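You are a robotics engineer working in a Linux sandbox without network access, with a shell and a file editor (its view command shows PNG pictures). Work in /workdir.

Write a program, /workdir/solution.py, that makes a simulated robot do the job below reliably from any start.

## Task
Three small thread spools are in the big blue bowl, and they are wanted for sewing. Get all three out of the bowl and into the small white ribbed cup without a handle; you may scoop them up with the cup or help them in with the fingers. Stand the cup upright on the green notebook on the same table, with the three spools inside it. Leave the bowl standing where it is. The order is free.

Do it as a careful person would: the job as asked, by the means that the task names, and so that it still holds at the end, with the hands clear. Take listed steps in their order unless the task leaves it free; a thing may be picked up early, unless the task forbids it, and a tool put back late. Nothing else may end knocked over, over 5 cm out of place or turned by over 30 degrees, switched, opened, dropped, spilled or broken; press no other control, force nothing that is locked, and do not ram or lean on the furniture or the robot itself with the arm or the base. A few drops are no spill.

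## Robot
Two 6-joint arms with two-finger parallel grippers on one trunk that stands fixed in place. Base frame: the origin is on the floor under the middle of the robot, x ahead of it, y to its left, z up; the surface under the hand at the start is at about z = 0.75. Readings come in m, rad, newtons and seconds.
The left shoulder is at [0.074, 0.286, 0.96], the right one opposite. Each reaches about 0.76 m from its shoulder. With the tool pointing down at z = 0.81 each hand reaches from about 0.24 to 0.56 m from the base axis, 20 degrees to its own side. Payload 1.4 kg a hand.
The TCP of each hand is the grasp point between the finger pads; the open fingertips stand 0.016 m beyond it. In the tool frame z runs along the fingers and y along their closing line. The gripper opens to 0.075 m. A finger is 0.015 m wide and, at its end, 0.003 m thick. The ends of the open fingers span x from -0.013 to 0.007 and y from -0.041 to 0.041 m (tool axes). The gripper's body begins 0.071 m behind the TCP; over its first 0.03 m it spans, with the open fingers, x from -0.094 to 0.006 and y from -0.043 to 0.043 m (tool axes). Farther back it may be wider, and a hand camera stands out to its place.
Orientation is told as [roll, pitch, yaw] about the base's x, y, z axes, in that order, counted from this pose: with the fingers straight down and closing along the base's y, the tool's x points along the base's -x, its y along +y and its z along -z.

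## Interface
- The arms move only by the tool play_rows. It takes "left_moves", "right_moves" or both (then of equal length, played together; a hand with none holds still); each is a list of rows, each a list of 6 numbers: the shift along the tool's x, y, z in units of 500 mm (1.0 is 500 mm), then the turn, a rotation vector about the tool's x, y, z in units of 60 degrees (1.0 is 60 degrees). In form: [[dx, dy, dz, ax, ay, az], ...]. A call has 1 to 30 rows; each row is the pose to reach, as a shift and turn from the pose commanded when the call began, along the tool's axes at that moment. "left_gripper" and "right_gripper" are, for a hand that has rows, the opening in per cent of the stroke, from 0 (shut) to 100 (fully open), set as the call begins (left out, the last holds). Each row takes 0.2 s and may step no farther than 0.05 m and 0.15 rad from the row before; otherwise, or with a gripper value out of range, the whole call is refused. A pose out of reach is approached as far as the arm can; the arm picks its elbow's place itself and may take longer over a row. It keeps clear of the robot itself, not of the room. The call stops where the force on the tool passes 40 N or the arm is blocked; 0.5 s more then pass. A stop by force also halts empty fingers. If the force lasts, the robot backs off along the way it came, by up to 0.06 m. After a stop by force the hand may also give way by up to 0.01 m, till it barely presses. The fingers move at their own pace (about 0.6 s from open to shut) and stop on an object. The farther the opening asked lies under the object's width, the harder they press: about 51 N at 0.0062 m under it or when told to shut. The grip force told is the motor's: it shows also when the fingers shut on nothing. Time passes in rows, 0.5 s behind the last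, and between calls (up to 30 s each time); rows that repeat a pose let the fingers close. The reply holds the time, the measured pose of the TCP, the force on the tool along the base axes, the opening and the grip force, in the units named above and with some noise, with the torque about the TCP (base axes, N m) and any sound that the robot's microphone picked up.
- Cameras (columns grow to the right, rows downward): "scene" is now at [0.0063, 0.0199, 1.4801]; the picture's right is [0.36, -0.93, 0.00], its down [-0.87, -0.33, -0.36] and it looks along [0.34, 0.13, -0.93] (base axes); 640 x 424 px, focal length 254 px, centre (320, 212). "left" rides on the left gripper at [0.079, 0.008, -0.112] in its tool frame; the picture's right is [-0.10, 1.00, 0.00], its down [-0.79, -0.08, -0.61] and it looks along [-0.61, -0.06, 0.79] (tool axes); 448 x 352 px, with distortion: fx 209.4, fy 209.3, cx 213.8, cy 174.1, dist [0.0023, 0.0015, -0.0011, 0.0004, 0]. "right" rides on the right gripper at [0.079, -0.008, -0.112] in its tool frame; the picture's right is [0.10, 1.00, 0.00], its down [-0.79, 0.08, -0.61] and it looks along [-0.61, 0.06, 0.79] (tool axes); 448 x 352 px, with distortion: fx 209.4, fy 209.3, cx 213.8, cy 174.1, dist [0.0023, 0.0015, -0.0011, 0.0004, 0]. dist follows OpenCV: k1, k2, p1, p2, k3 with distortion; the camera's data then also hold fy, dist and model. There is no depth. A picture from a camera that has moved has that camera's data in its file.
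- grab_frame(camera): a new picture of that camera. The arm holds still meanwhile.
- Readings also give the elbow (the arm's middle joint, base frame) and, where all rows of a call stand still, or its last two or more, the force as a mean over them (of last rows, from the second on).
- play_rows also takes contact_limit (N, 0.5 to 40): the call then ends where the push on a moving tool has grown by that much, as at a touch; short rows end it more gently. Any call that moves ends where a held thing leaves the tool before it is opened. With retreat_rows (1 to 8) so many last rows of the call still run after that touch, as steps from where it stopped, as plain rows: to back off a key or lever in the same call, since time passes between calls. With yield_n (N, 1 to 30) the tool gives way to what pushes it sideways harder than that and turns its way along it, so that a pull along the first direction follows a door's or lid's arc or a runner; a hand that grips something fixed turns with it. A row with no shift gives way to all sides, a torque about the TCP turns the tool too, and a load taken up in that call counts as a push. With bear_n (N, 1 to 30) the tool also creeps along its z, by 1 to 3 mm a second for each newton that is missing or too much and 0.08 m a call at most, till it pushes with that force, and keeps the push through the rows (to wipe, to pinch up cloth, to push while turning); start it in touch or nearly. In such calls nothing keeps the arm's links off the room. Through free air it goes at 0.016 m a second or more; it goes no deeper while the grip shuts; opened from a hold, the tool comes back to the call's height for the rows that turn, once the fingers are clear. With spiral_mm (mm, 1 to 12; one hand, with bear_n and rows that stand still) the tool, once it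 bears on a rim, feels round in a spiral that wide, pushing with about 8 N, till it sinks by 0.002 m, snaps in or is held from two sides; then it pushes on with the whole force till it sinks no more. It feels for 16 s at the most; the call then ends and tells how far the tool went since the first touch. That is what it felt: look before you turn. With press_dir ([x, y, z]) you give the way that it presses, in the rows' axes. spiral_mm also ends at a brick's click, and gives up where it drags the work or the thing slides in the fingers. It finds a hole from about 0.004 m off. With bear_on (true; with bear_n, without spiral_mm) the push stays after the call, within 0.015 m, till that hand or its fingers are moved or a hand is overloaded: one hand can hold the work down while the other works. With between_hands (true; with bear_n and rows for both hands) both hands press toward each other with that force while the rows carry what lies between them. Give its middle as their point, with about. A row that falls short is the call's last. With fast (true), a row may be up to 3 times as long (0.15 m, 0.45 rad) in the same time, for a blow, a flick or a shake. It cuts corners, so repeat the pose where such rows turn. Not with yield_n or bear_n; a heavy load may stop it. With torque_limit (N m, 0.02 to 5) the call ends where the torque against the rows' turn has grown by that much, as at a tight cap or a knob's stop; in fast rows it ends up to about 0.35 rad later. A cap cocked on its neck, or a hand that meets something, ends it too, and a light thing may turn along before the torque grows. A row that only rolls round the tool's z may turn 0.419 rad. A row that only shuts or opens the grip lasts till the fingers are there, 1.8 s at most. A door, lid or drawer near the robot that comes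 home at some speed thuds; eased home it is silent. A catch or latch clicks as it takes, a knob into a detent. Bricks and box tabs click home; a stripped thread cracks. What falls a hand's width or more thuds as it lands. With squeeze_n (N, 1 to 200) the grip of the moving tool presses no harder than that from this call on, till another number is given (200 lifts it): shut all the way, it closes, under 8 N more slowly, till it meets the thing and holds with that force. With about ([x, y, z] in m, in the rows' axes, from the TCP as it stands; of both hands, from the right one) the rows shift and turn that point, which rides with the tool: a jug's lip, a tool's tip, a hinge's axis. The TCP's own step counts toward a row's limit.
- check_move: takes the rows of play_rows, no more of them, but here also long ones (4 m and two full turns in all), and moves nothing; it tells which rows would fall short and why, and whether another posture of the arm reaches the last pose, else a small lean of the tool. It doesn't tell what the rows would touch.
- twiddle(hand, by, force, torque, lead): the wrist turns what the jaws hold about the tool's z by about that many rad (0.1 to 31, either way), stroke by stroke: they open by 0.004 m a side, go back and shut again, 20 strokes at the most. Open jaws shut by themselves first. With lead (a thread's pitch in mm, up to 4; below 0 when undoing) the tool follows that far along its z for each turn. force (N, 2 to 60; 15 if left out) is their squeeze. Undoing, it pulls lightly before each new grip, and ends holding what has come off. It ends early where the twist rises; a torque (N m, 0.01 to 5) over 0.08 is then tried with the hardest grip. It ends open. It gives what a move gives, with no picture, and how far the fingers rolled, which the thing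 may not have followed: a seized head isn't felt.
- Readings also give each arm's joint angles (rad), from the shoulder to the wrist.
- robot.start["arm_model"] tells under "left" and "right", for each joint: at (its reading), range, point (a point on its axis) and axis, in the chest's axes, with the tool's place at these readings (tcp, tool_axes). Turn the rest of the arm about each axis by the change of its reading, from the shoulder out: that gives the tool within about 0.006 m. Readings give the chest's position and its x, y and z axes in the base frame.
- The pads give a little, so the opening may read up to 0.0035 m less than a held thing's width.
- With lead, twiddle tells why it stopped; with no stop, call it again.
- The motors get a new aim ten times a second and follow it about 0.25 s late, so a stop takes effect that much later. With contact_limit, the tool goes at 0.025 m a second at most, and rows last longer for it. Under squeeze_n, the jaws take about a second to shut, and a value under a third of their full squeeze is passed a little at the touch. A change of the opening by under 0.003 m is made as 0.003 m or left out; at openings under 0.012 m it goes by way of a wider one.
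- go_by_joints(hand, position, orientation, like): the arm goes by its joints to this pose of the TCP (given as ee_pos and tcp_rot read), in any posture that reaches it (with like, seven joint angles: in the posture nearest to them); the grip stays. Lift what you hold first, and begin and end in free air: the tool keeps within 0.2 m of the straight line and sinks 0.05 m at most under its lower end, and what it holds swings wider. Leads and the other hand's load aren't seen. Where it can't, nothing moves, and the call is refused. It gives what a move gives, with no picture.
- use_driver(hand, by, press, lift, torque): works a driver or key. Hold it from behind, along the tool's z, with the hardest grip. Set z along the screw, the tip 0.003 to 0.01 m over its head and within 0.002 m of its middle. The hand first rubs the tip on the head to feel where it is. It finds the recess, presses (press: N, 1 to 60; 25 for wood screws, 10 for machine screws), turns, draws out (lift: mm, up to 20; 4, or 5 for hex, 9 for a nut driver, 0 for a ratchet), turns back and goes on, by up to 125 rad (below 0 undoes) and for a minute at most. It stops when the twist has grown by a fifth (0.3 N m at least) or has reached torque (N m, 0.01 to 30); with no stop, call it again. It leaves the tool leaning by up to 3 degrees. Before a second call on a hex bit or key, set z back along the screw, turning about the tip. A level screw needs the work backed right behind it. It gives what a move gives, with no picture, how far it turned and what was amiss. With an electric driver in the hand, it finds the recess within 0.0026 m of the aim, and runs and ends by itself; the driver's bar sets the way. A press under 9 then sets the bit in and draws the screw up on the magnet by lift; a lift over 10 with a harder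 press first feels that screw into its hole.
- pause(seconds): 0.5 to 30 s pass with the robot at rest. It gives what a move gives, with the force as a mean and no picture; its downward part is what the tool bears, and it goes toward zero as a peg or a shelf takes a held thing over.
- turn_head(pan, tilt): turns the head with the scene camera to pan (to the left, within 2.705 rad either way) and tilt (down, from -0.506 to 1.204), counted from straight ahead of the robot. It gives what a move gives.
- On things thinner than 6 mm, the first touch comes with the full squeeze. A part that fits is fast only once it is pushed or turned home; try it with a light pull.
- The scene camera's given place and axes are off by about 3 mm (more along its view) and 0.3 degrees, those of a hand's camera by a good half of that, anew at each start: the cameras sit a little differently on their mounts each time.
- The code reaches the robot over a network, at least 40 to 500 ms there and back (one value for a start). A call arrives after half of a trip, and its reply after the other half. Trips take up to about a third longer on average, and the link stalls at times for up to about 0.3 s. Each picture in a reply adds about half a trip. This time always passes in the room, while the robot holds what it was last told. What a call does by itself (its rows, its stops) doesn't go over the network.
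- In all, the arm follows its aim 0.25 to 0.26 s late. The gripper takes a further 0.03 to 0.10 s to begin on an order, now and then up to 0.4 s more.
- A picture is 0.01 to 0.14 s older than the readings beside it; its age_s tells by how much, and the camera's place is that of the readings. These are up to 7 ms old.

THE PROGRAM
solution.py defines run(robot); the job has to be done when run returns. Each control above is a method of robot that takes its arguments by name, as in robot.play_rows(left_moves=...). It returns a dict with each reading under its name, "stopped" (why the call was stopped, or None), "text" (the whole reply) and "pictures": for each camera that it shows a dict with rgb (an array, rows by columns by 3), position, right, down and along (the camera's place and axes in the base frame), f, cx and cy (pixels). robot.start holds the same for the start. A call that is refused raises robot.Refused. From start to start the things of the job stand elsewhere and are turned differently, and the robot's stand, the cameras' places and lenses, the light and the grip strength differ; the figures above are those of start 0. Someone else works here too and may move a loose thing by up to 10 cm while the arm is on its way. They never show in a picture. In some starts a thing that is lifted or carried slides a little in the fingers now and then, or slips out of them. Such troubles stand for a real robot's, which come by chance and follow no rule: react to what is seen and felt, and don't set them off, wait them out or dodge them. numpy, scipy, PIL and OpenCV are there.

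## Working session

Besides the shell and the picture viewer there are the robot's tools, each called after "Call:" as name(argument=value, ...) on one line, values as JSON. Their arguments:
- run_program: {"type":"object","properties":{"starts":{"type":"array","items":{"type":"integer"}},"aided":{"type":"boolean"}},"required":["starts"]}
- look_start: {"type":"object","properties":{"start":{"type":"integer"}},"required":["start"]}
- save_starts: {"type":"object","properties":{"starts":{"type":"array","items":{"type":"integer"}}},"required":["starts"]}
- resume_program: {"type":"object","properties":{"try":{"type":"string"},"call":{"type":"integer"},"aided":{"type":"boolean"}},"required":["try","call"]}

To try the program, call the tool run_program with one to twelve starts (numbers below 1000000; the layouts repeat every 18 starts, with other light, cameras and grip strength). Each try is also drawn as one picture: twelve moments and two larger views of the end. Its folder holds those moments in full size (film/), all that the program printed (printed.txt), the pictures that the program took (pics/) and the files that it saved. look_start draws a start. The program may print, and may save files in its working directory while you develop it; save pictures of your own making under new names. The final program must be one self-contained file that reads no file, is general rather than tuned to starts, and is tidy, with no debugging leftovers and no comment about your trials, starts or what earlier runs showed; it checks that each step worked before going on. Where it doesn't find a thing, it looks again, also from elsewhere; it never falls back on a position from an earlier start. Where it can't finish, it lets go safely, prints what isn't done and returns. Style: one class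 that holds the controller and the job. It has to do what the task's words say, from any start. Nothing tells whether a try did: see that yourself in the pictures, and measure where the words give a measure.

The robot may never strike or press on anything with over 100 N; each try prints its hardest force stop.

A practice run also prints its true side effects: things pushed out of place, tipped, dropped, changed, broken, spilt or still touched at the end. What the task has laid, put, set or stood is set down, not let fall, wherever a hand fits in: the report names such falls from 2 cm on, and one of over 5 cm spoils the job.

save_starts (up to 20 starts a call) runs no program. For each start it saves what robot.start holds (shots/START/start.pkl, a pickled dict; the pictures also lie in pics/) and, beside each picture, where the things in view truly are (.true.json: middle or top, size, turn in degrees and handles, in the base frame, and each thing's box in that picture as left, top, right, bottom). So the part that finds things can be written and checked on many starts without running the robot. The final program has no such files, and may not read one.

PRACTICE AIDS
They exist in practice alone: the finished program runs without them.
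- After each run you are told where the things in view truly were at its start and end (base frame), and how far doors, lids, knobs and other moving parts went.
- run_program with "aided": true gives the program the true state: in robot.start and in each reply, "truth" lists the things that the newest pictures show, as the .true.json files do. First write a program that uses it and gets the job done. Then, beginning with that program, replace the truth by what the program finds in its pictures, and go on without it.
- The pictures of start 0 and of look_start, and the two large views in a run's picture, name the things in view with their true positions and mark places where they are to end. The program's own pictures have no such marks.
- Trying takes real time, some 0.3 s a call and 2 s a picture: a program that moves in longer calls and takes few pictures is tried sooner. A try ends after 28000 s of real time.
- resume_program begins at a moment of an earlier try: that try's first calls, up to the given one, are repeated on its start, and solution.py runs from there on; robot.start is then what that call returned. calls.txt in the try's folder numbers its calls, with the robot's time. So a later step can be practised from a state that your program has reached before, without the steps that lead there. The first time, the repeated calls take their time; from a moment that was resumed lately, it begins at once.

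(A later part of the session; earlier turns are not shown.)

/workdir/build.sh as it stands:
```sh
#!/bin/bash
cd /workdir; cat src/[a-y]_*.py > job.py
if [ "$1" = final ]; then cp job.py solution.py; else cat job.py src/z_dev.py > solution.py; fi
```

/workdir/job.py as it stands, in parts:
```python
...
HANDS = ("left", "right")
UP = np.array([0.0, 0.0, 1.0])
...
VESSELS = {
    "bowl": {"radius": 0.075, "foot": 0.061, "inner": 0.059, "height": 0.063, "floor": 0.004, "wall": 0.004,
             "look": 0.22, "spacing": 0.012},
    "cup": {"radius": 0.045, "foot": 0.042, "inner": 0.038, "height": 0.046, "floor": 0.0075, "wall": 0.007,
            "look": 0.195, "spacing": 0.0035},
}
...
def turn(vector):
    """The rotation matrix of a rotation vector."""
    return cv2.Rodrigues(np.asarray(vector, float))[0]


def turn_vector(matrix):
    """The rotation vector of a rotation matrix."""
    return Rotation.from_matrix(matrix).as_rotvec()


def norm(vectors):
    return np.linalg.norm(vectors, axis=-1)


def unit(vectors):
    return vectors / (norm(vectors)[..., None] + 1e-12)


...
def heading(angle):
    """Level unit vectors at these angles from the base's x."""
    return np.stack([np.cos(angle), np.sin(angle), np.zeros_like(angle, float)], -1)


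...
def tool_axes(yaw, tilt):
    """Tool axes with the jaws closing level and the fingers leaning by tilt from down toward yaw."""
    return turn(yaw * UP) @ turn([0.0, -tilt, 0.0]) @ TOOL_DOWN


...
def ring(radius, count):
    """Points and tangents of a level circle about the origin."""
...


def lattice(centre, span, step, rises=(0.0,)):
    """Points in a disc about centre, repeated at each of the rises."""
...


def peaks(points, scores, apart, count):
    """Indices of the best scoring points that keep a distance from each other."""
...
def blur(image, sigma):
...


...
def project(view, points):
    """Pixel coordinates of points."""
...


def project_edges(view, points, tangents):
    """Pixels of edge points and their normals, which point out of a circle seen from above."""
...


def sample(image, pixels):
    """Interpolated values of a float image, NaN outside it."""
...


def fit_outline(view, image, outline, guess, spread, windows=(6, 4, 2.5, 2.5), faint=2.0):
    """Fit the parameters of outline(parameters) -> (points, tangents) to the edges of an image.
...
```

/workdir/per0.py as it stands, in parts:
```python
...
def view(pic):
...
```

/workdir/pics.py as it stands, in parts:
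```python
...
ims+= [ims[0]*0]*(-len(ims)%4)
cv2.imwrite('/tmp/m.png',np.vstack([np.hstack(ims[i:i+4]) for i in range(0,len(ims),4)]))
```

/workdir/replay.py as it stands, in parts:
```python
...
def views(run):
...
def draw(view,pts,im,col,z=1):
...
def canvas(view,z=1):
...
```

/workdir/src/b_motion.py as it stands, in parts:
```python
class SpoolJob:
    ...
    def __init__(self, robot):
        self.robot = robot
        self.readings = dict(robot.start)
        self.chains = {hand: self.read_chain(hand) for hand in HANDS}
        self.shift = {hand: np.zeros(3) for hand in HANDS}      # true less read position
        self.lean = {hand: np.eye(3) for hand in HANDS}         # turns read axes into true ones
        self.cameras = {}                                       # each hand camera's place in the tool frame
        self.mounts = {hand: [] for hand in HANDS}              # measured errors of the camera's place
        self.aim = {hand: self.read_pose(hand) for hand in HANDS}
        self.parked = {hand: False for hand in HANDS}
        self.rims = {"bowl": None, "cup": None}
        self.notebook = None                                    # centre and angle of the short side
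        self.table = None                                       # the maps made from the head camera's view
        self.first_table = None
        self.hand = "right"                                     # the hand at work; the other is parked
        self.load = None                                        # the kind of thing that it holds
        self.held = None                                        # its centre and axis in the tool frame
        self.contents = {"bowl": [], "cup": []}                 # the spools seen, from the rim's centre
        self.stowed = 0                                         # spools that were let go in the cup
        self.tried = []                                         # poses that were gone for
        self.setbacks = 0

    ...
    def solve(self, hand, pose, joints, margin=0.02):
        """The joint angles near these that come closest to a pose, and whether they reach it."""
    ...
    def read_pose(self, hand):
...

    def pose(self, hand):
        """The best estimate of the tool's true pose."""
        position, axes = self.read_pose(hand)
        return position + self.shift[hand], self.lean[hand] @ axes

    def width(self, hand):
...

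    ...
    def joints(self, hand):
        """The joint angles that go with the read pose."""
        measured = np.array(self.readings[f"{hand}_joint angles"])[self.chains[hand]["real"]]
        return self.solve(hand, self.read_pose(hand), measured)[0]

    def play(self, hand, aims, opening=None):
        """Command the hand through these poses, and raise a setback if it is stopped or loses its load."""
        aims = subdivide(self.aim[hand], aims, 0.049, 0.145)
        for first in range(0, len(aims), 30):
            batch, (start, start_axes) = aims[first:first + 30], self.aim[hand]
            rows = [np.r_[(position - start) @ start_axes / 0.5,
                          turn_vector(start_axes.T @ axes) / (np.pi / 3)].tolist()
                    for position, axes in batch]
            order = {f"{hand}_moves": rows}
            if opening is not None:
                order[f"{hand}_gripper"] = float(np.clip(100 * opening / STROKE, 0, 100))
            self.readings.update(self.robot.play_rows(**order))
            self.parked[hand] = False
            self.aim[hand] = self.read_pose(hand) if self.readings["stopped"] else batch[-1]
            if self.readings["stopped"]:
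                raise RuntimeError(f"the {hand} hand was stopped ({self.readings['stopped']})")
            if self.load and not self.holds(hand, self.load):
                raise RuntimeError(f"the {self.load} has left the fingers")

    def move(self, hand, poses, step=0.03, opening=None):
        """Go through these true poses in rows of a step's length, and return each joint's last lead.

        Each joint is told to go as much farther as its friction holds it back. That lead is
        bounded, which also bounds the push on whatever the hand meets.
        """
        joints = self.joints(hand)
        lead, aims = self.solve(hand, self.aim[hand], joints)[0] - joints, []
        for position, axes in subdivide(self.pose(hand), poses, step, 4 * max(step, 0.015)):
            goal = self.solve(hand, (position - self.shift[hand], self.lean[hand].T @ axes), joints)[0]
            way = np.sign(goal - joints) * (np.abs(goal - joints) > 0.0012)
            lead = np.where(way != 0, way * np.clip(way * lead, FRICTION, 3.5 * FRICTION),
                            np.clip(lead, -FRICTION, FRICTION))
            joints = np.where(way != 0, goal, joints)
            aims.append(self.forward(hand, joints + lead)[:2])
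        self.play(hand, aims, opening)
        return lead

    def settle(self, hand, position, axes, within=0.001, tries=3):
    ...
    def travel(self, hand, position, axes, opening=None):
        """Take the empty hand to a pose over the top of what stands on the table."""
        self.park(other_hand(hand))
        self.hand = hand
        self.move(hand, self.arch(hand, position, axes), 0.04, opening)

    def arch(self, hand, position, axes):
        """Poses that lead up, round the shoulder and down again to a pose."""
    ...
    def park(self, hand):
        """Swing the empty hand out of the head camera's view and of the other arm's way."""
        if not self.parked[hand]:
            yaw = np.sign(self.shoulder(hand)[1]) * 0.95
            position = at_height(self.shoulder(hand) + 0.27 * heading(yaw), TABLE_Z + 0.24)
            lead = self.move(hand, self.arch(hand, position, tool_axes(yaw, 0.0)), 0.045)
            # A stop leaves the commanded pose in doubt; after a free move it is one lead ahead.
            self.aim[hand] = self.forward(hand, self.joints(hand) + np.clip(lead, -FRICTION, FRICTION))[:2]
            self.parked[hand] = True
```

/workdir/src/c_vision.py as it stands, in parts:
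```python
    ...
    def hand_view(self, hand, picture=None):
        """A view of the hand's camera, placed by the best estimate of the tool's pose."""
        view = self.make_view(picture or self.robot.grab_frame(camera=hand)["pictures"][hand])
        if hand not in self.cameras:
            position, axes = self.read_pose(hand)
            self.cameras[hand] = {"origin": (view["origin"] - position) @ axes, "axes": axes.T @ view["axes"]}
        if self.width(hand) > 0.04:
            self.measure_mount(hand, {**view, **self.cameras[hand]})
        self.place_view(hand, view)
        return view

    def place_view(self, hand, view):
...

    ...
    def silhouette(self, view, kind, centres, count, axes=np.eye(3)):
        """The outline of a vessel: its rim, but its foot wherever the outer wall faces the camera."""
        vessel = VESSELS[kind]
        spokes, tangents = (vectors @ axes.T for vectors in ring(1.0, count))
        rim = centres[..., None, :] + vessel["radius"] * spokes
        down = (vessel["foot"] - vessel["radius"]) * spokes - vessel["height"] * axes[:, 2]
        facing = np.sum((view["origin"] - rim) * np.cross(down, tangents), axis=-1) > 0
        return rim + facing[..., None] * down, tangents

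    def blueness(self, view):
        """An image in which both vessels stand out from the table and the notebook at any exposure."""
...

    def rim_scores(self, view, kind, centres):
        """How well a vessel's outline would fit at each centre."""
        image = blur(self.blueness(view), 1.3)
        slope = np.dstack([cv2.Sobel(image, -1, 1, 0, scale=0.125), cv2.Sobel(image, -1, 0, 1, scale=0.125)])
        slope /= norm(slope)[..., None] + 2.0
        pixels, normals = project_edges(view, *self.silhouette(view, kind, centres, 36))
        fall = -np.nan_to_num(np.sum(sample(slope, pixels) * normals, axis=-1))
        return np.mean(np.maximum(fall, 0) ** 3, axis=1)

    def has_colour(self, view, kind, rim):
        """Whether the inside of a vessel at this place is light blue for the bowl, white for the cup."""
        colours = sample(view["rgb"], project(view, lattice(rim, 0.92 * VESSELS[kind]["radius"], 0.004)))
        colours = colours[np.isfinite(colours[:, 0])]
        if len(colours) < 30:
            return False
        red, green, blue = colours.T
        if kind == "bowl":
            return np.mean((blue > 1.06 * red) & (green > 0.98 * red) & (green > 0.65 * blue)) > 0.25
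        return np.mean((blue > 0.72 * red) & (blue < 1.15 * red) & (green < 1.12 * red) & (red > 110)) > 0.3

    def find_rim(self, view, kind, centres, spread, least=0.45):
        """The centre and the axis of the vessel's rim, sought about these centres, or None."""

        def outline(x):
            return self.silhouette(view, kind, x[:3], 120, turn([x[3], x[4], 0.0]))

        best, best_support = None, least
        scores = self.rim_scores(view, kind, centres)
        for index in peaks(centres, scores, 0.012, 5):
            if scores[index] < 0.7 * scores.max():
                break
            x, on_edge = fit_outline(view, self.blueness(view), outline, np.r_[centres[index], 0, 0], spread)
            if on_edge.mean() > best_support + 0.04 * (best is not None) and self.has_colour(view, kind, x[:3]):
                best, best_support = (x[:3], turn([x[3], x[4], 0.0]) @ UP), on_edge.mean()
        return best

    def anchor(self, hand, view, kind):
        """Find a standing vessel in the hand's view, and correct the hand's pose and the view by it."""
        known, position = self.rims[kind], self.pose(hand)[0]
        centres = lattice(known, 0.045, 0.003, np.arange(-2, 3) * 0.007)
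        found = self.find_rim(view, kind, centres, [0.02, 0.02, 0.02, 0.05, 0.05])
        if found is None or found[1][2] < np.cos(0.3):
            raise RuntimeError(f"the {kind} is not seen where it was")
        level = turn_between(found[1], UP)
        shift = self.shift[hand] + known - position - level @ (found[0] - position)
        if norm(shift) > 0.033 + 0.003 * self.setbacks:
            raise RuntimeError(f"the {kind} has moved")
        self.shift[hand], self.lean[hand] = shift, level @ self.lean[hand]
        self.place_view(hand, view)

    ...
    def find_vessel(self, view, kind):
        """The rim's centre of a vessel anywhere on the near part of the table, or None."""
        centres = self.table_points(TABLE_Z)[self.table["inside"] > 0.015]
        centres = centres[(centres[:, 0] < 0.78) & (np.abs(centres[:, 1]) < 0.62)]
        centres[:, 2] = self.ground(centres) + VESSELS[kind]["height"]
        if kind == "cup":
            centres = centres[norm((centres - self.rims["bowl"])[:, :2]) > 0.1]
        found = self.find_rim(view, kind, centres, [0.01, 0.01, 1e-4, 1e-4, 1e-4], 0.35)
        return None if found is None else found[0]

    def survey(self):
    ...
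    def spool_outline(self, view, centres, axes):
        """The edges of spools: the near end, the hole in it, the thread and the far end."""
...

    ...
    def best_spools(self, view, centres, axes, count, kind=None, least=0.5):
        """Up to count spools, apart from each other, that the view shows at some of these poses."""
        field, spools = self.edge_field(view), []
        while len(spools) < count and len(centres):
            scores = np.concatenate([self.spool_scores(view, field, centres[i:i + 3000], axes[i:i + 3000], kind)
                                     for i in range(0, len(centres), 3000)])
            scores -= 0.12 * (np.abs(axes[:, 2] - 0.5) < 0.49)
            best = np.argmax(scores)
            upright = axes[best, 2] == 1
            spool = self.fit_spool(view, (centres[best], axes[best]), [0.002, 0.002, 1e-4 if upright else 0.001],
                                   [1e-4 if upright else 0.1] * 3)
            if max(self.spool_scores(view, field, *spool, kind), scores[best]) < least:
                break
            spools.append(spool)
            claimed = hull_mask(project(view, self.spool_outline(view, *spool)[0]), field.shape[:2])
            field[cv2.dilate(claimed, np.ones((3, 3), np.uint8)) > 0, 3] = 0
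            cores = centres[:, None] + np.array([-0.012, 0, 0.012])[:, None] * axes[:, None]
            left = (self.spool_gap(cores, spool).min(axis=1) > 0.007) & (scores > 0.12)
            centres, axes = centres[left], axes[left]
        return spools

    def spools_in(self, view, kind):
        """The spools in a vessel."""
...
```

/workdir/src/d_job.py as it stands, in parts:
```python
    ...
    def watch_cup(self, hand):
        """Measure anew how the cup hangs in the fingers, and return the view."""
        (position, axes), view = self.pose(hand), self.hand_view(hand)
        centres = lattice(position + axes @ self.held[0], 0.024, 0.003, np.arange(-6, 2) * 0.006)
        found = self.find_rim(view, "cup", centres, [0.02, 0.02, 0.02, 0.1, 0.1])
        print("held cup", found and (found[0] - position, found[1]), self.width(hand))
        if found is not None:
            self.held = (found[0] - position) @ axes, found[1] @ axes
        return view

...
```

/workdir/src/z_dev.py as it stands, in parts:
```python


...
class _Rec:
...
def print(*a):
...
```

```bash
cd /workdir && python - <<'EOF'
p='src/c_vision.py'; s=open(p).read()
a=s.index('    def find_rim(self'); b=s.index('        if found is None or found[1][2] < np.cos(0.3)')
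s=s[:a]+'''    def rim_fits(self, view, kind, centres, spread):
        """The centres and axes of the rims that fit about these centres, best first."""

        def outline(x):
            return self.silhouette(view, kind, x[:3], 120, turn([x[3], x[4], 0.0]))

        scores, fits = self.rim_scores(view, kind, centres), []
        for rank, index in enumerate(peaks(centres, scores, 0.012, 5)):
            if scores[index] > 0.7 * scores.max():
                x, on_edge = fit_outline(view, self.blueness(view), outline, np.r_[centres[index], 0, 0], spread)
                fits.append((on_edge.mean() + 0.04 * (rank == 0), x[:3], turn([x[3], x[4], 0.0]) @ UP))
        return [fit[1:] for fit in sorted(fits, key=lambda fit: -fit[0]) if fit[0] > 0.4]

    def anchor(self, hand, view, kind):
        """Find a standing vessel in the hand's view, and correct the hand's pose and the view by it."""
        known, position = self.rims[kind], self.pose(hand)[0]
        centres = np.vstack([lattice(known, 0.03, 0.003, np.arange(-2, 3) * 0.007),
                             lattice(known, 0.13, 0.005, (-0.008, 0.0, 0.008))])
        found = next(iter(self.rim_fits(view, kind, centres, [0.02, 0.02, 0.02, 0.05, 0.05])), None)
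'''+s[b:]
s=s.replace('''        found = self.find_rim(view, kind, centres, [0.01, 0.01, 1e-4, 1e-4, 1e-4], 0.35)
        return None if found is None else found[0]
''','''        fits = self.rim_fits(view, kind, centres, [0.01, 0.01, 1e-4, 1e-4, 1e-4])
        return next((rim for rim, _ in fits if self.has_colour(view, kind, rim)), None)
''')
open(p,'w').write(s)
p='src/d_job.py'; s=open(p).read()
s=s.replace('''        found = self.find_rim(view, "cup", centres, [0.02, 0.02, 0.02, 0.1, 0.1])
        print("held cup", found and (found[0] - position, found[1]), self.width(hand))
        if found is not None:
            self.held = (found[0] - position) @ axes, found[1] @ axes
''','''        for rim, axis in self.rim_fits(view, "cup", centres, [0.02, 0.02, 0.02, 0.1, 0.1])[:1]:
            self.held = (rim - position) @ axes, axis @ axes
            print("held cup", self.held, self.width(hand))
''')
open(p,'w').write(s)
p='src/b_motion.py'; s=open(p).read()
a=s.index('            lead = self.move(hand, self.arch('); b=s.index('            self.parked[hand] = True')
s=s[:a]+'''            self.move(hand, self.arch(hand, position, tool_axes(yaw, 0.0)), 0.045)
'''+s[b:]
s=s.replace("        self.play(hand, aims, opening)\n        return lead\n","        self.play(hand, aims, opening)\n").replace(", and return each joint's last lead.",".")
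open(p,'w').write(s)
EOF
./build.sh; cat > show.py <<'EOF'
"""python show.py RUN:call,call ... overlay of rim fit and spools"""
import sys
from replay import *
tiles=[]
for arg in sys.argv[1:]:
    run,ns=arg.split(':'); ns=[int(n) for n in ns.split(',')]
    for i,j,h,pic,tr in views(run):
        v=j.hand_view(h,pic)
        if i in ns:
            k=min([k for k in j.rims if j.rims[k] is not None],key=lambda k:norm((j.rims[k]-j.pose(h)[0])[:2])-VESSELS[k]['radius'])
            j.setbacks=10; j.shift[h]=np.zeros(3); j.lean[h]=np.eye(3); j.place_view(h,v)
            try: ok=j.anchor(h,v,k)
            except RuntimeError as e: ok=e
            z=4 if k=='cup' else 2; im=canvas(v,z); draw(v,j.silhouette(v,k,j.rims[k],60)[0],im,(255,0,255),z); draw(v,j.rims[k]+ring(VESSELS[k]['radius'],60)[0],im,(0,0,255),z)
            sp=j.spools_in(v,k)
            for c,a in sp: draw(v,j.spool_outline(v,c,a)[0],im,(0,255,0),z)
            u=np.round(project(v,j.rims[k]-.015*UP)*z).astype(int); im=cv2.copyMakeBorder(im,250,250,250,250,0); im=im[u[1]:u[1]+500,u[0]:u[0]+500].copy()
            cv2.putText(im,f'{run}:{i}',(3,20),0,.6,(0,0,0),2); tiles.append(im); print(run,i,ok,j.shift[h],np.degrees(turn_vector(j.lean[h])),[(c-j.rims[k],a.round(2)) for c,a in sp])
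        if i>=max(ns): break
tiles+=[tiles[0]*0]*(-len(tiles)%3)
cv2.imwrite('/tmp/m.png',np.vstack([np.hstack(tiles[i:i+3]) for i in range(0,len(tiles),3)]))
EOF
python show.py 006_start3:100,137,165,252,256,287 | sed 's/array//g'
```

```text
006_start3 100 None [-0.0066 -0.0136 -0.0061] [-0.969   1.6824  0.    ] [(([ 0.0178, -0.0308, -0.0375]), ([-0.,  0.,  1.])), (([ 0.0133,  0.0305, -0.0375]), ([-0., -0.,  1.]))]
006_start3 137 None [-0.0125 -0.0184 -0.0045] [-3.3153  3.2455  0.    ] []
006_start3 165 None [-0.0216 -0.0215 -0.026 ] [-4.0243  2.5784  0.    ] [(([-0.0054, -0.0039, -0.0375]), ([ 0., -0.,  1.])), (([ 0.0204,  0.0326, -0.0375]), ([-0.,  0.,  1.]))]
006_start3 252 None [ 0.0017 -0.019   0.0021] [-0.2767  1.9832  0.    ] [(([ 0.0039, -0.0205, -0.017 ]), ([ 0., -0.,  1.])), (([-0.0161,  0.0102, -0.0136]), ([ 0.11, -0.33,  0.94])), (([ 0.0178,  0.011 , -0.017 ]), ([-0.,  0.,  1.]))]
006_start3 256 None [ 0.0057  0.0133 -0.005 ] [1.8531 1.1951 0.    ] [(([-0.0137,  0.0054, -0.017 ]), ([-0.,  0.,  1.])), (([ 0.0225,  0.0077, -0.0135]), ([-0.29,  0.2 ,  0.94])), (([ 0.0034, -0.0199, -0.017 ]), ([0., 0., 1.]))]
006_start3 287 None [0.0037 0.0013 0.0024] [-1.7054  3.6938  0.    ] [(([-0.011 , -0.0087, -0.017 ]), ([-0.,  0.,  1.])), (([ 0.0041,  0.0242, -0.0135]), ([-0.25, -0.21,  0.94])), (([ 0.0196, -0.0074, -0.017 ]), ([-0., -0.,  1.]))]
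```

View /tmp/m.png

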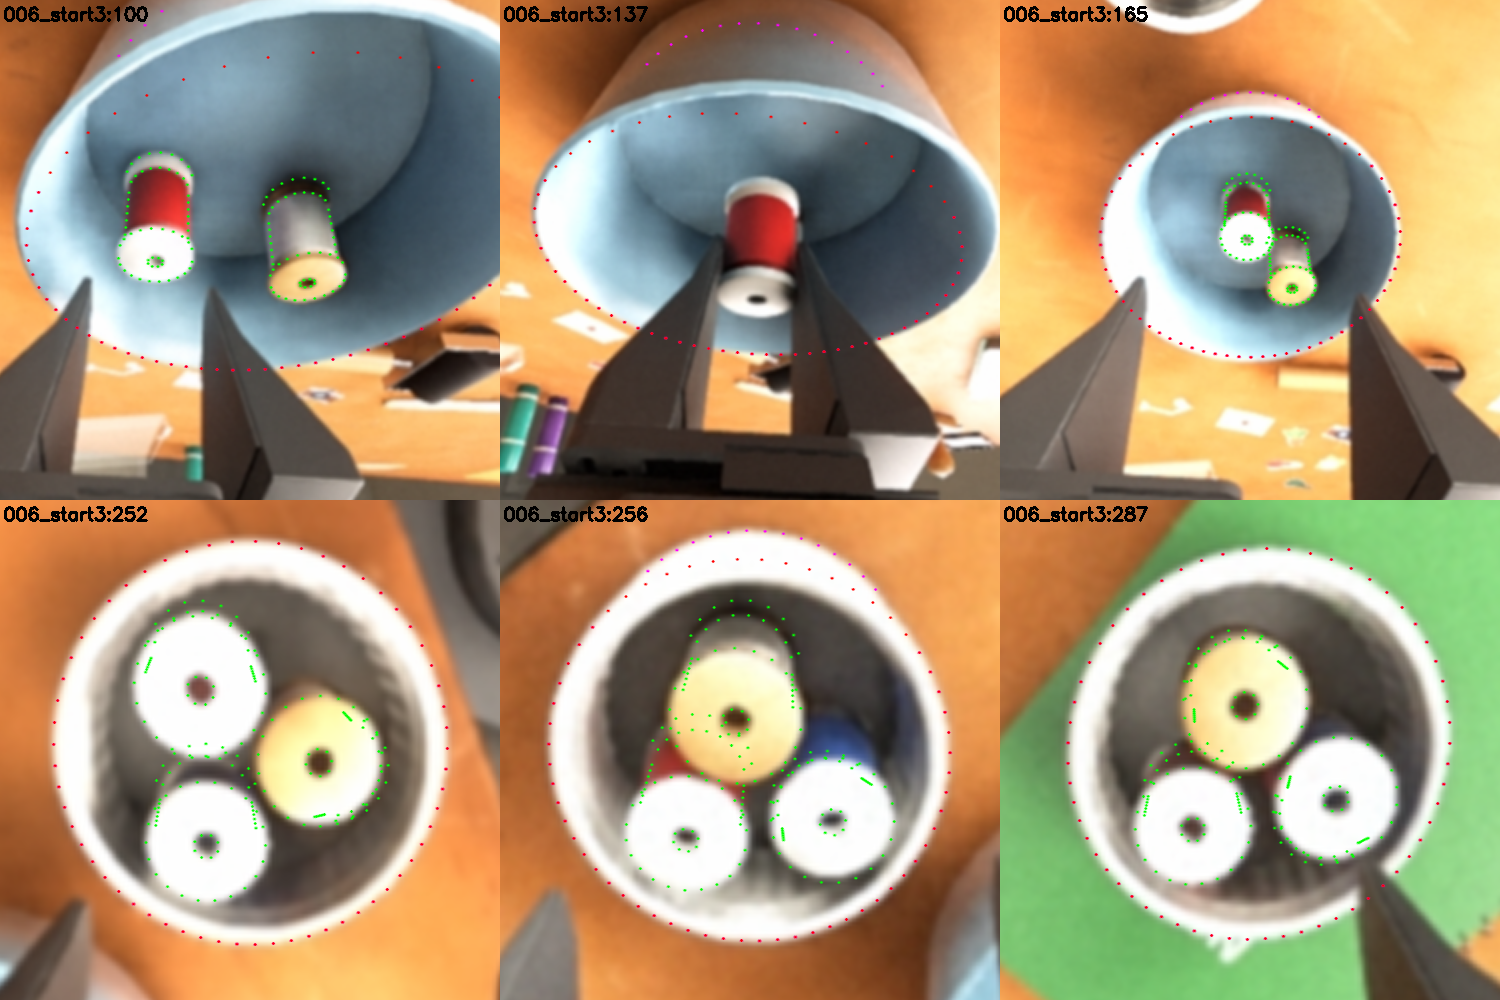

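```bash
cd /workdir && python - <<'EOF'
p='src/c_vision.py'; s=open(p).read()
s=s.replace('''"""The outline of a vessel: its rim, but its foot wherever the outer wall faces the camera."""''','''"""The edges of a vessel: its rim, and its outline, which is its foot wherever the wall faces the camera."""''')
s=s.replace('''        return rim + facing[..., None] * down, tangents
''','''        return np.concatenate([rim, rim + facing[..., None] * down], axis=-2), np.vstack([tangents, tangents])
''')
s=s.replace("self.silhouette(view, kind, x[:3], 120,","self.silhouette(view, kind, x[:3], 100,")
s=s.replace("scores -= 0.12 * (np.abs(axes[:, 2] - 0.5) < 0.49)","scores -= 0.25 * (np.abs(axes[:, 2] - 0.5) < 0.49)").replace("& (scores > 0.12)","& (scores > 0.05)")
open(p,'w').write(s)
EOF
./build.sh; cat > t_spools.py <<'EOF'
"""anchor + spool detector against truth in the logged hand views (empty hand, vessel standing)"""
import sys
from replay import *
E={'bowl':[],'cup':[]}; S={'bowl':[],'cup':[]}; miss=0; tot=0
for run in [a for a in sys.argv[1:] if a[0]!='-']:
    for i,j,h,pic,tr in views(run):
        v=j.hand_view(h,pic)
        if j.readings[h+'_finger_force']>5 or j.width(h)<.03: continue
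        k=min([k for k in j.rims if j.rims[k] is not None],key=lambda k:norm((j.rims[k]-j.pose(h)[0])[:2])-VESSELS[k]['radius'])
        j.setbacks=10; j.shift[h]=np.zeros(3); j.lean[h]=np.eye(3); j.place_view(h,v)
        try: j.anchor(h,v,k)
        except RuntimeError as e: print(run,i,e); continue
        S[k].append(np.r_[j.shift[h],turn_vector(j.lean[h])[:2]])
        if abs(j.shift[h][2])>.014: print(run,i,k,'shift',j.shift[h])
        T=[(np.array(t['centre']),t['tilt']) for t in tr if t['name']=='thread spool' and norm((t['centre']-j.rims[k])[:2])<VESSELS[k]['radius']]
        sp=j.spools_in(v,k); used=set(); tot+=len(T)
        for c,a in sp:
            d=[norm(c-t[0]) for t in T]
            if not d or min(d)>.012: print(run,i,k,'FALSE',c-j.rims[k],a); continue
            n=int(np.argmin(d)); used.add(n); E[k].append(d[n]); tilt=np.degrees(np.arccos(min(1,abs(a[2]))))
            if d[n]>.006 or abs(tilt-min(T[n][1],180-T[n][1]))>14: print(run,i,k,'off',c-T[n][0],'tilt',round(tilt),T[n][1])
        for n,t in enumerate(T):
            if n not in used: miss+=1; print(run,i,k,h,'MISS',t[0]-j.rims[k],t[1],'w',j.width(h))
for k in E: print(k,len(E[k]),'err mm',1000*np.percentile(E[k] or [0],[50,90,100]),'shift z sd',np.std(np.array(S[k])[:,2]).round(4))
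print('missed',miss,'of',tot)
EOF
python t_spools.py 006_start{3,4} 005_start{0,5} > /tmp/a.txt & python t_spools.py 006_start{2,6} 005_start{1,3} > /tmp/b.txt; wait; cat /tmp/a.txt /tmp/b.txt
```

```text
006_start3 96 bowl off [-0.0088 -0.0001  0.    ] tilt 0 0
006_start3 165 the bowl has moved
006_start3 177 bowl right MISS [ 0.02    0.03   -0.0375] 0 w 0.0416
006_start4 155 bowl right MISS [ 0.02   -0.03   -0.0375] 0 w 0.0406
006_start4 159 bowl right MISS [ 0.02   -0.03   -0.0375] 0 w 0.0406
bowl 102 err mm [1.0649 2.4074 8.7777] shift z sd 0.0044
cup 52 err mm [0.8499 1.9057 2.9625] shift z sd 0.0019
missed 3 of 157
005_start1 103 cup left MISS [ 0.004 -0.023 -0.017] 0 w 0.0499
005_start1 123 cup left MISS [ 0.015 -0.017 -0.017] 0 w 0.0506
005_start3 55 bowl off [-0.0078  0.0025  0.    ] tilt 0 0
bowl 84 err mm [1.4522 2.7867 8.1437] shift z sd 0.0046
cup 49 err mm [1.0184 1.7873 3.3187] shift z sd 0.002
missed 2 of 135
```

```bash
cd /workdir && python show.py 006_start3:96,100,137,165,177 005_start3:55 | sed 's/array//g'
```

```text
006_start3 96 None [-0.0097 -0.0127 -0.0063] [-1.3356  0.8876  0.    ] [(([ 0.0154, -0.0306, -0.0375]), ([-0.,  0.,  1.])), (([ 0.0112,  0.0299, -0.0375]), ([-0.,  0.,  1.]))]
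006_start3 100 None [ 0.0019 -0.0105 -0.0073] [-1.5832  3.9789  0.    ] [(([ 0.0227, -0.0285, -0.0375]), ([-0.,  0.,  1.])), (([ 0.0185,  0.0314, -0.0375]), ([0., 0., 1.]))]
006_start3 137 the bowl is not seen where it was [0. 0. 0.] [0. 0. 0.] []
006_start3 165 the bowl has moved [0. 0. 0.] [0. 0. 0.] [(([ 0.0396,  0.0314, -0.0375]), ([0., 0., 1.]))]
006_start3 177 None [ 0.0007 -0.0133 -0.0077] [-1.9746  4.0319  0.    ] [(([-0.0037, -0.0034, -0.0375]), ([-0.,  0.,  1.]))]
005_start3 55 None [-0.0087 -0.0081 -0.0054] [-2.7428  2.0871  0.    ] [(([ 0.0177, -0.0287, -0.0375]), ([-0.,  0.,  1.])), (([ 0.0122,  0.0325, -0.0375]), ([-0.,  0.,  1.]))]
```

View /tmp/m.png

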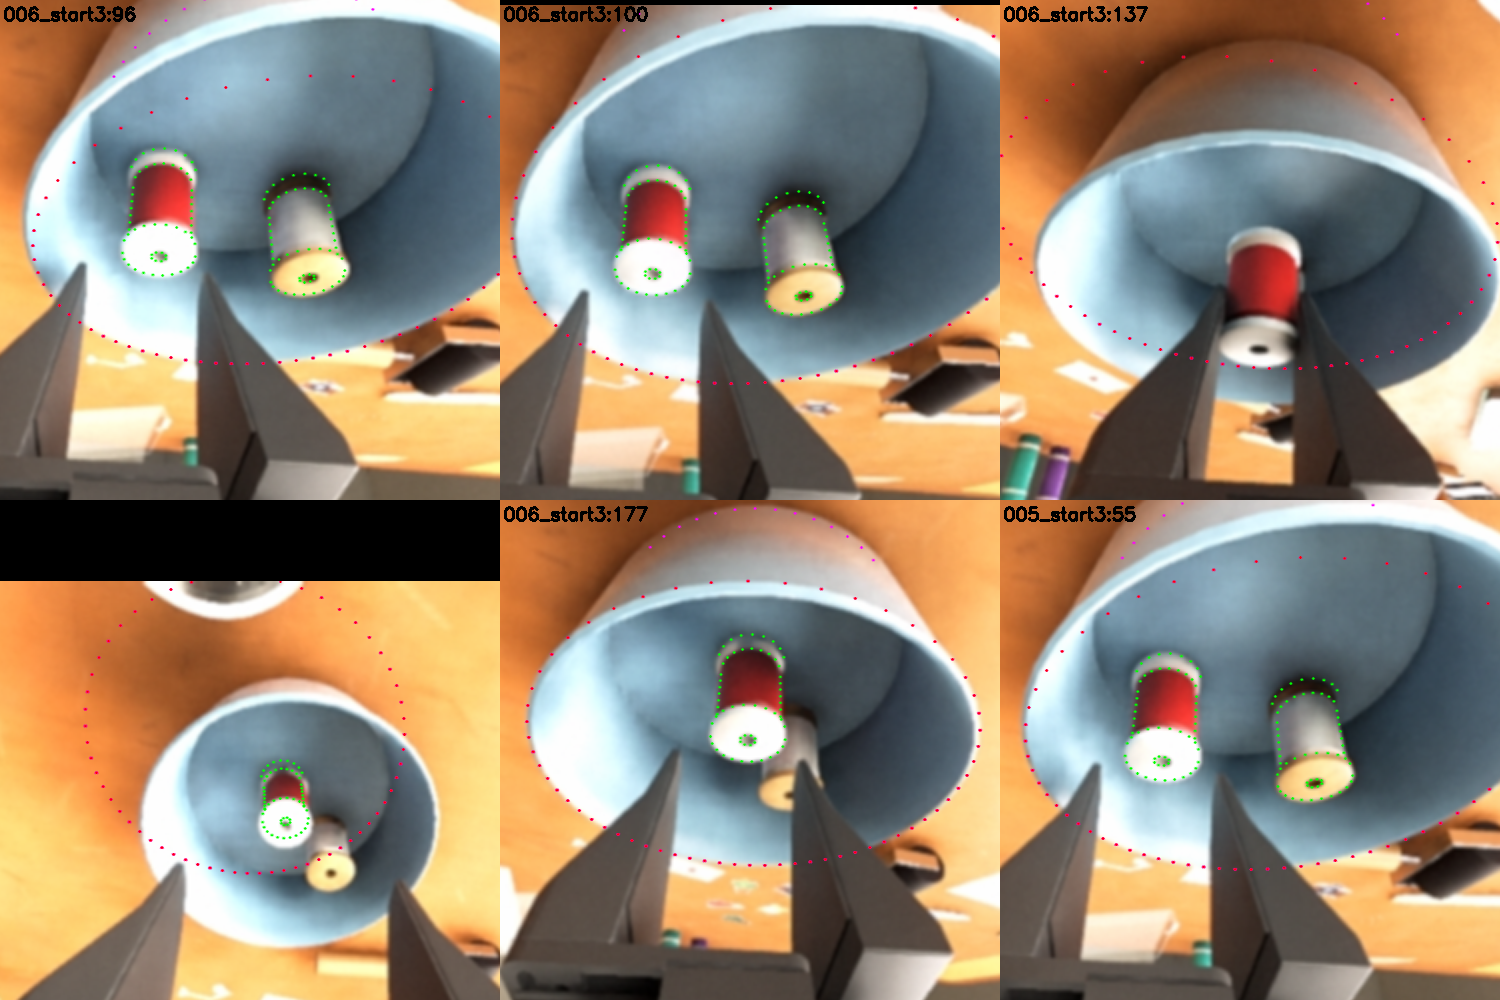

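```bash
cd /workdir && python tl.py 006_start3 161 166; python - <<'EOF'
p='src/c_vision.py'; s=open(p).read()
a=s.index('    def rim_scores(self'); b=s.index('    def has_colour(self')
s=s[:a]+'''    def rim_scores(self, view, kind, centres, grain):
        """How well a vessel's edges would fit at each centre, to within a grain of pixels."""
        image = blur(self.blueness(view), grain)
        slope = np.dstack([cv2.Sobel(image, -1, 1, 0, scale=0.125), cv2.Sobel(image, -1, 0, 1, scale=0.125)])
        slope /= norm(slope)[..., None] + 2.6 / grain
        pixels, normals = project_edges(view, *self.silhouette(view, kind, centres, 30))
        fall = -np.nan_to_num(np.sum(sample(slope, pixels) * normals, axis=-1))
        return np.mean(np.maximum(fall, 0) ** 3, axis=1)

'''+s[b:]
a=s.index('    def rim_fits(self'); b=s.index('    def anchor(self')
s=s[:a]+'''    def rim_fits(self, view, kind, centres, spread):
        """The centres and axes of the rims that fit about these centres, best first."""

        def outline(x):
            return self.silhouette(view, kind, x[:3], 100, turn([x[3], x[4], 0.0]))

        grain = max(1.3, 0.0018 * view["focal"][0] / norm(centres.mean(axis=0) - view["origin"]))
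        scores, image, fits = self.rim_scores(view, kind, centres, grain), self.blueness(view), []
        for index in peaks(centres, scores, 0.012, 4):
            for nod in (0.0, 1.4, -1.4) * int(scores[index] > 0.7 * scores.max()):
                guess = np.r_[centres[index], nod * spread[3] * view["axes"][:2, 0]]
                x, on_edge = fit_outline(view, image, outline, guess, spread, (4.5 * grain, 2.5 * grain, 3, 2.5, 2.5))
                fits.append((on_edge.mean() + 0.02 * (not fits), x[:3], turn([x[3], x[4], 0.0]) @ UP))
        self.support = max(f[0] for f in fits)
        return [fit[1:] for fit in sorted(fits, key=lambda fit: -fit[0]) if fit[0] > 0.38]

'''+s[b:]
open(p,'w').write(s)
s=open('t_spools.py').read()
s=s.replace("S[k].append(np.r_[j.shift[h],turn_vector(j.lean[h])[:2]])","S[k].append(np.r_[j.shift[h],turn_vector(j.lean[h])[:2],j.support])").replace("'shift z sd',np.std(np.array(S[k])[:,2]).round(4))","'shift z sd',np.std(np.array(S[k])[:,2]).round(4),'support',np.percentile(np.array(S[k])[:,5],[0,10,50]))")
open('t_spools.py','w').write(s)
EOF
./build.sh; python t_spools.py 006_start{3,4} 005_start{0,5} > /tmp/a.txt & python t_spools.py 006_start{2,6} 005_start{1,3} > /tmp/b.txt; wait; cat /tmp/a.txt /tmp/b.txt
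```

```text
161 grab r  | s[ 0.37  -0.057  0.773] 0
162 play r n15 t191.2 p[ 0.3801 -0.0416  0.8695] F[-8. -6. -1.] w0.0744 g0  | s[ 0.37  -0.057  0.773] 0
163 grab r  | s[ 0.37  -0.057  0.773] 0
164 play r n4 t193.9 p[0.4834 0.0083 0.9137] F[1. 0. 1.] w0.0744 g0  | s[ 0.37  -0.057  0.773] 0
165 grab r  | s[ 0.37  -0.057  0.773] 0
166 play r n17 t198.5 p[ 0.2184 -0.5206  0.9904] F[ 1. -0. -0.] w0.0744 g0  | s[ 0.37  -0.057  0.773] 0
006_start3 165 the bowl has moved
006_start3 177 bowl right MISS [ 0.02    0.03   -0.0375] 0 w 0.0416
006_start4 155 bowl right MISS [ 0.02   -0.03   -0.0375] 0 w 0.0406
006_start4 159 bowl right MISS [ 0.02   -0.03   -0.0375] 0 w 0.0406
bowl 102 err mm [1.0202 2.3419 3.353 ] shift z sd 0.0045 support [0.62  0.695 0.78 ]
cup 52 err mm [0.9209 1.922  3.0166] shift z sd 0.0019 support [0.835  0.9455 1.    ]
missed 3 of 157
005_start1 103 cup left MISS [ 0.004 -0.023 -0.017] 0 w 0.0499
005_start1 123 cup left MISS [ 0.015 -0.017 -0.017] 0 w 0.0506
005_start3 78 bowl off [-0.0058  0.0027  0.    ] tilt 0 0
bowl 84 err mm [1.4687 2.9067 6.4236] shift z sd 0.0046 support [0.46 0.69 0.78]
cup 49 err mm [1.0124 1.7636 3.3099] shift z sd 0.002 support [0.685  0.849  0.9475]
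missed 2 of 135
```

```bash
cd /workdir && cat > /tmp/t.py <<'EOF'
import sys; sys.path.insert(0,'/workdir')
from replay import *
for i,j,h,pic,tr in views('006_start3'):
    v=j.hand_view(h,pic)
    if i in (90,165,171,214):
        known=j.rims['bowl']; centres = np.vstack([lattice(known, 0.03, 0.003, np.arange(-2, 3) * 0.007),lattice(known, 0.13, 0.005, (-0.008, 0.0, 0.008))])
        f=j.rim_fits(v,'bowl',centres,[.02,.02,.02,.05,.05]); print(i,pic.get('age_s'),known,f[0][0]-known,f[0][1],j.support,j.read_pose(h)[0],np.round(j.readings[h+'_joint angles'],2),np.degrees(j.readings[h+'_tcp_rot']).round(1))
        print('   cam',v['origin'],pic['position'],v['axes'][:,2],pic['along'])
EOF
python /tmp/t.py; python - <<'EOF'
import pickle
s,log=pickle.load(open('/workdir/runs/006_start3/log.pkl','rb'))
print(log[163][1]); print(log[163][2]['text'][:900]); print(log[164][2]['text'][:600])
EOF
```

```text
90 0.033 [0.5    0.     0.8125] [0.0083 0.0159 0.008 ] [-0.0673 -0.0459  0.9967] 0.9400000000000001 [0.478  0.0083 0.9086] [0.65 0.92 0.   0.78 1.1  1.61 0.02] [ -2.1 -19.7  35.7]
   cam [ 0.3874 -0.0598  0.9885] [ 0.3893 -0.0586  0.9872] [ 0.6656  0.5158 -0.5393] [ 0.6653  0.5158 -0.5398]
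165 0.034 [0.5    0.     0.8125] [ 0.0988  0.0526 -0.0076] [ 0.0839 -0.0215  0.9962] 0.47000000000000003 [0.4834 0.0083 0.9137] [0.6  1.04 0.   0.53 1.28 1.59 0.38] [  5.6 -16.2  11.7]
   cam [ 0.3814 -0.0307  0.9989] [ 0.3806 -0.0312  0.9947] [ 0.7597  0.2961 -0.5789] [ 0.7466  0.2875 -0.5999]
171 0.044 [0.5    0.     0.8125] [0.0091 0.0188 0.0093] [-0.0691 -0.0569  0.996 ] 1.01 [0.4782 0.0133 0.9027] [ 0.68  1.    0.    0.65  1.19  1.6  -0.34] [ -7.6 -15.6  59.5]
   cam [ 0.4164 -0.0747  0.9901] [ 0.4182 -0.0729  0.9881] [ 0.4464  0.6659 -0.5978] [ 0.4462  0.6646 -0.5994]
214 0.03 [0.5    0.     0.8125] [0.0089 0.0181 0.0076] [-0.0676 -0.0559  0.9961] 0.97 [0.4739 0.012  0.9045] [ 0.68  0.95  0.    0.74  1.15  1.6  -0.35] [ -7.9 -15.9  60. ]
   cam [ 0.4122 -0.0766  0.9914] [ 0.4139 -0.0748  0.9903] [ 0.4452  0.6705 -0.5935] [ 0.4447  0.6702 -0.5943]
{'right_moves': [[-0.06653285216310084, 0.0009922434326042702, -0.02621406676283277, -0.027357584979110488, -0.08013564393872322, 0.029452516212025187], [-0.11316877960783649, 0.007851576132511136, -0.0469703223602824, -0.04661193791436308, -0.13661514850788894, 0.04357605186296712], [-0.16695246413145537, 0.017265643744180815, -0.06705461501393388, -0.06925734900459611, -0.20750082922585938, 0.057766162806514997], [-0.22060034457697184, 0.026636895166240536, -0.0870599973937573, -0.09193125556414984, -0.27849142899240337, 0.07195057676872718]], 'right_gripper': 100.0}
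time: 193.9
left_ee_pos: [0.2163, 0.5212, 0.9899]
left_tcp_rot: [0.009, 0.004, 0.949]
left_ft_force: [-1.3, -0.3, -0.4]
left_ft_torque: [0.01, 0.0, 0.01]
left_gripper_width: 0.075
left_finger_force: 0.2
left_joint angles: [-0.949, 0.166, 0.0, 1.606, 1.374, 1.58, 0.0]
left_elbow: [0.0972, 0.352, 1.22]
right_ee_pos: [0.4834, 0.0083, 0.9137]
right_tcp_rot: [0.098, -0.283, 0.204]
right_ft_force: [0.6, 0.0, 0.7]
right_ft_torque: [0.06, 0.02, 0.0]
right_gripper_width: 0.0744
right_finger_force: 0.1
right_joint angles: [0.604, 1.037, 0.0, 0.527, 1.278, 1.588, 0.384]
right_elbow: [0.2641, -0.16, 1.0939]
right joints allow a turn about the tool's z of: [1.571, -2.443]
chest position: [-0.0, 0.0, 0.9601]
chest axes: [[1.0, 0.0, 0.0], [0.0, 1.0, 0.0], [0.0, 0.0, 1.0]]
head pan, tilt: [-0.002, 1.052]
taken
```

```bash
cd /workdir && python - <<'EOF'
p='src/c_vision.py'; s=open(p).read()
s=s.replace('''np.vstack([lattice(known, 0.03, 0.003, np.arange(-2, 3) * 0.007),
                             lattice(known, 0.13, 0.005, (-0.008, 0.0, 0.008))])''','''np.vstack([lattice(known, 0.052, 0.004, np.arange(-4, 5) * 0.006),
                             lattice(known, 0.13, 0.005, (-0.01, 0.0, 0.01))])''')
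a=s.index('        if hand not in self.cameras:'); b=s.index('        if self.width(hand) > 0.04:')
s=s[:a]+'''        if hand not in self.cameras:
            position, axes = self.read[hand]
            self.cameras[hand] = {"origin": (view["origin"] - position) @ axes, "axes": axes.T @ view["axes"]}
        axes = view["axes"] @ self.cameras[hand]["axes"].T
        self.read[hand] = view["origin"] - axes @ self.cameras[hand]["origin"], axes
'''+s[b:]
open(p,'w').write(s)
p='src/b_motion.py'; s=open(p).read()
s=s.replace('''        self.shift = {hand''','''        self.read = {hand: self.read_pose(hand) for hand in HANDS}
        self.aim = dict(self.read)                              # the commanded poses
        self.shift = {hand''').replace('''        self.aim = {hand: self.read_pose(hand) for hand in HANDS}
''','')
s=s.replace('''        position, axes = self.read_pose(hand)
        return position + self.shift''','''        position, axes = self.read[hand]
        return position + self.shift''').replace("self.solve(hand, self.read_pose(hand), measured)","self.solve(hand, self.read[hand], measured)")
s=s.replace('''            self.parked[hand] = False
            self.aim[hand] = self.read_pose(hand) if''','''            self.read[hand], self.parked[hand] = self.read_pose(hand), False
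            self.aim[hand] = self.read[hand] if''')
s=s.replace("self.move(hand, self.arch(hand, position, axes), 0.04, opening)","self.move(hand, self.arch(hand, position, axes) + [(position, axes)], 0.04, opening)")
open(p,'w').write(s)
EOF
./build.sh; cat > t_rim.py <<'EOF'
"""anchor on all logged hand views, from zero correction, and with the vessel 'moved'"""
import sys
from replay import *
rng=np.random.default_rng(0); S={'bowl':[],'cup':[]}; bad=0; D=[]
for run in sys.argv[1:]:
    for i,j,h,pic,tr in views(run):
        before=j.read_pose(h); v=j.hand_view(h,pic); D.append(norm(j.read[h][0]-before[0]))
        if j.readings[h+'_finger_force']>5 and j.width(h)<.015: continue
        k=min([k for k in j.rims if j.rims[k] is not None],key=lambda k:norm((j.rims[k]-j.pose(h)[0])[:2])-VESSELS[k]['radius'])
        def go():
            j.shift[h]=np.zeros(3); j.lean[h]=np.eye(3); j.place_view(h,v)
            try: j.anchor(h,v,k)
            except RuntimeError as e: return e
        e=go(); S[k].append(j.support)
        if e or j.support<.58 or abs(j.shift[h][2])>.014: print(run,i,k,e,round(j.support,2),j.shift[h])
        true=j.rims[k]; j.rims[k]=true+rng.uniform(.06,.1)*heading(rng.uniform(0,7))
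        if go() is None: print('   push not noticed',run,i,k,round(j.support,2),j.rims[k]-true,j.shift[h])
        j.rims[k]=true
for k in S: print(k,len(S[k]),np.percentile(S[k],[0,5,50]))
print('creep',np.percentile(D,[50,90,99,100]))
EOF
time (python t_rim.py 006_start{3,4} 005_start{0,5} > /tmp/a.txt & python t_rim.py 006_start{2,6} 005_start{1,3} > /tmp/b.txt; wait); cat /tmp/a.txt /tmp/b.txt
```

```text
006_start3 137 bowl None 0.4 [-0.0086 -0.0166 -0.0108]
006_start3 141 bowl None 0.38 [ 0.0099 -0.0111 -0.0191]
006_start3 145 bowl None 0.41 [-0.0078 -0.0183 -0.0125]
006_start3 149 bowl None 0.42 [-0.0086 -0.0186 -0.0123]
006_start3 165 bowl None 0.87 [-0.01   -0.0169 -0.0166]
006_start3 244 cup None 0.57 [ 0.007  -0.0163 -0.0032]
bowl 67 [0.385 0.483 0.77 ]
cup 97 [0.57  0.759 0.895]
creep [0.0011 0.0023 0.0051 0.0075]
bowl 44 [0.59   0.6658 0.7875]
cup 91 [0.615 0.685 0.855]
creep [0.0011 0.0022 0.0032 0.0033]
real	1m6.210s
user	2m0.217s
sys	0m6.438s
```

```bash
cd /workdir && cat > /tmp/t.py <<'EOF'
import sys; sys.path.insert(0,'/workdir')
from replay import *
X=[]
for run in ['006_start2','006_start3','006_start4','006_start6']:
    start,log=pickle.load(open(f'runs/{run}/log.pkl','rb'))
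    for i,j,h,pic,tr in views(run):
        if log[i-2][0]!='play_rows' or log[i-3][0] not in('play_rows','grab_frame'): continue
        rows=log[i-2][1].get(h+'_moves')
        if rows is None: continue
        p,A=j.read_pose(h); j.hand_view(h,pic); c=j.read[h][0]-p
        last=A@(np.array(rows[-1][:3])-(np.array(rows[-2][:3]) if len(rows)>1 else 0))*.5
        X.append(np.r_[len(rows),norm(last),c@unit(last),norm(c),c])
X=np.array(X)
for lo,hi in ((0,.002),(.002,.005),(.005,.01),(.01,.02),(.02,.05)):
    m=(X[:,1]>lo)&(X[:,1]<=hi); print(lo,hi,m.sum(),'along',1000*X[m,2].mean().round(5),'norm',1000*X[m,3].mean().round(5),'mean',1000*X[m,4:].mean(0),'sd',1000*X[m,4:].std(0))
EOF
python /tmp/t.py; python show.py 006_start3:137,141,145,165,244 005_start3:78 >/dev/null
```

```text
0 0.002 2 along -0.18000000000000002 norm 1.25 mean [ 0.3185 -0.7152 -0.0551] sd [0.5308 0.8299 0.2861]
0.002 0.005 30 along -0.08 norm 1.39 mean [-0.0926 -0.0786 -0.2636] sd [1.1394 0.8106 0.3473]
0.005 0.01 52 along -0.01 norm 1.6199999999999999 mean [ 0.1685 -0.3788 -0.3673] sd [1.1556 1.1987 0.4499]
0.01 0.02 68 along 0.24000000000000002 norm 1.2899999999999998 mean [ 0.0666 -0.2781 -0.3105] sd [0.8413 1.0205 0.4624]
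0.02 0.05 67 along 0.13999999999999999 norm 1.3699999999999999 mean [-0.0783 -0.3223 -0.3148] sd [1.1084 0.8086 0.9678]
```

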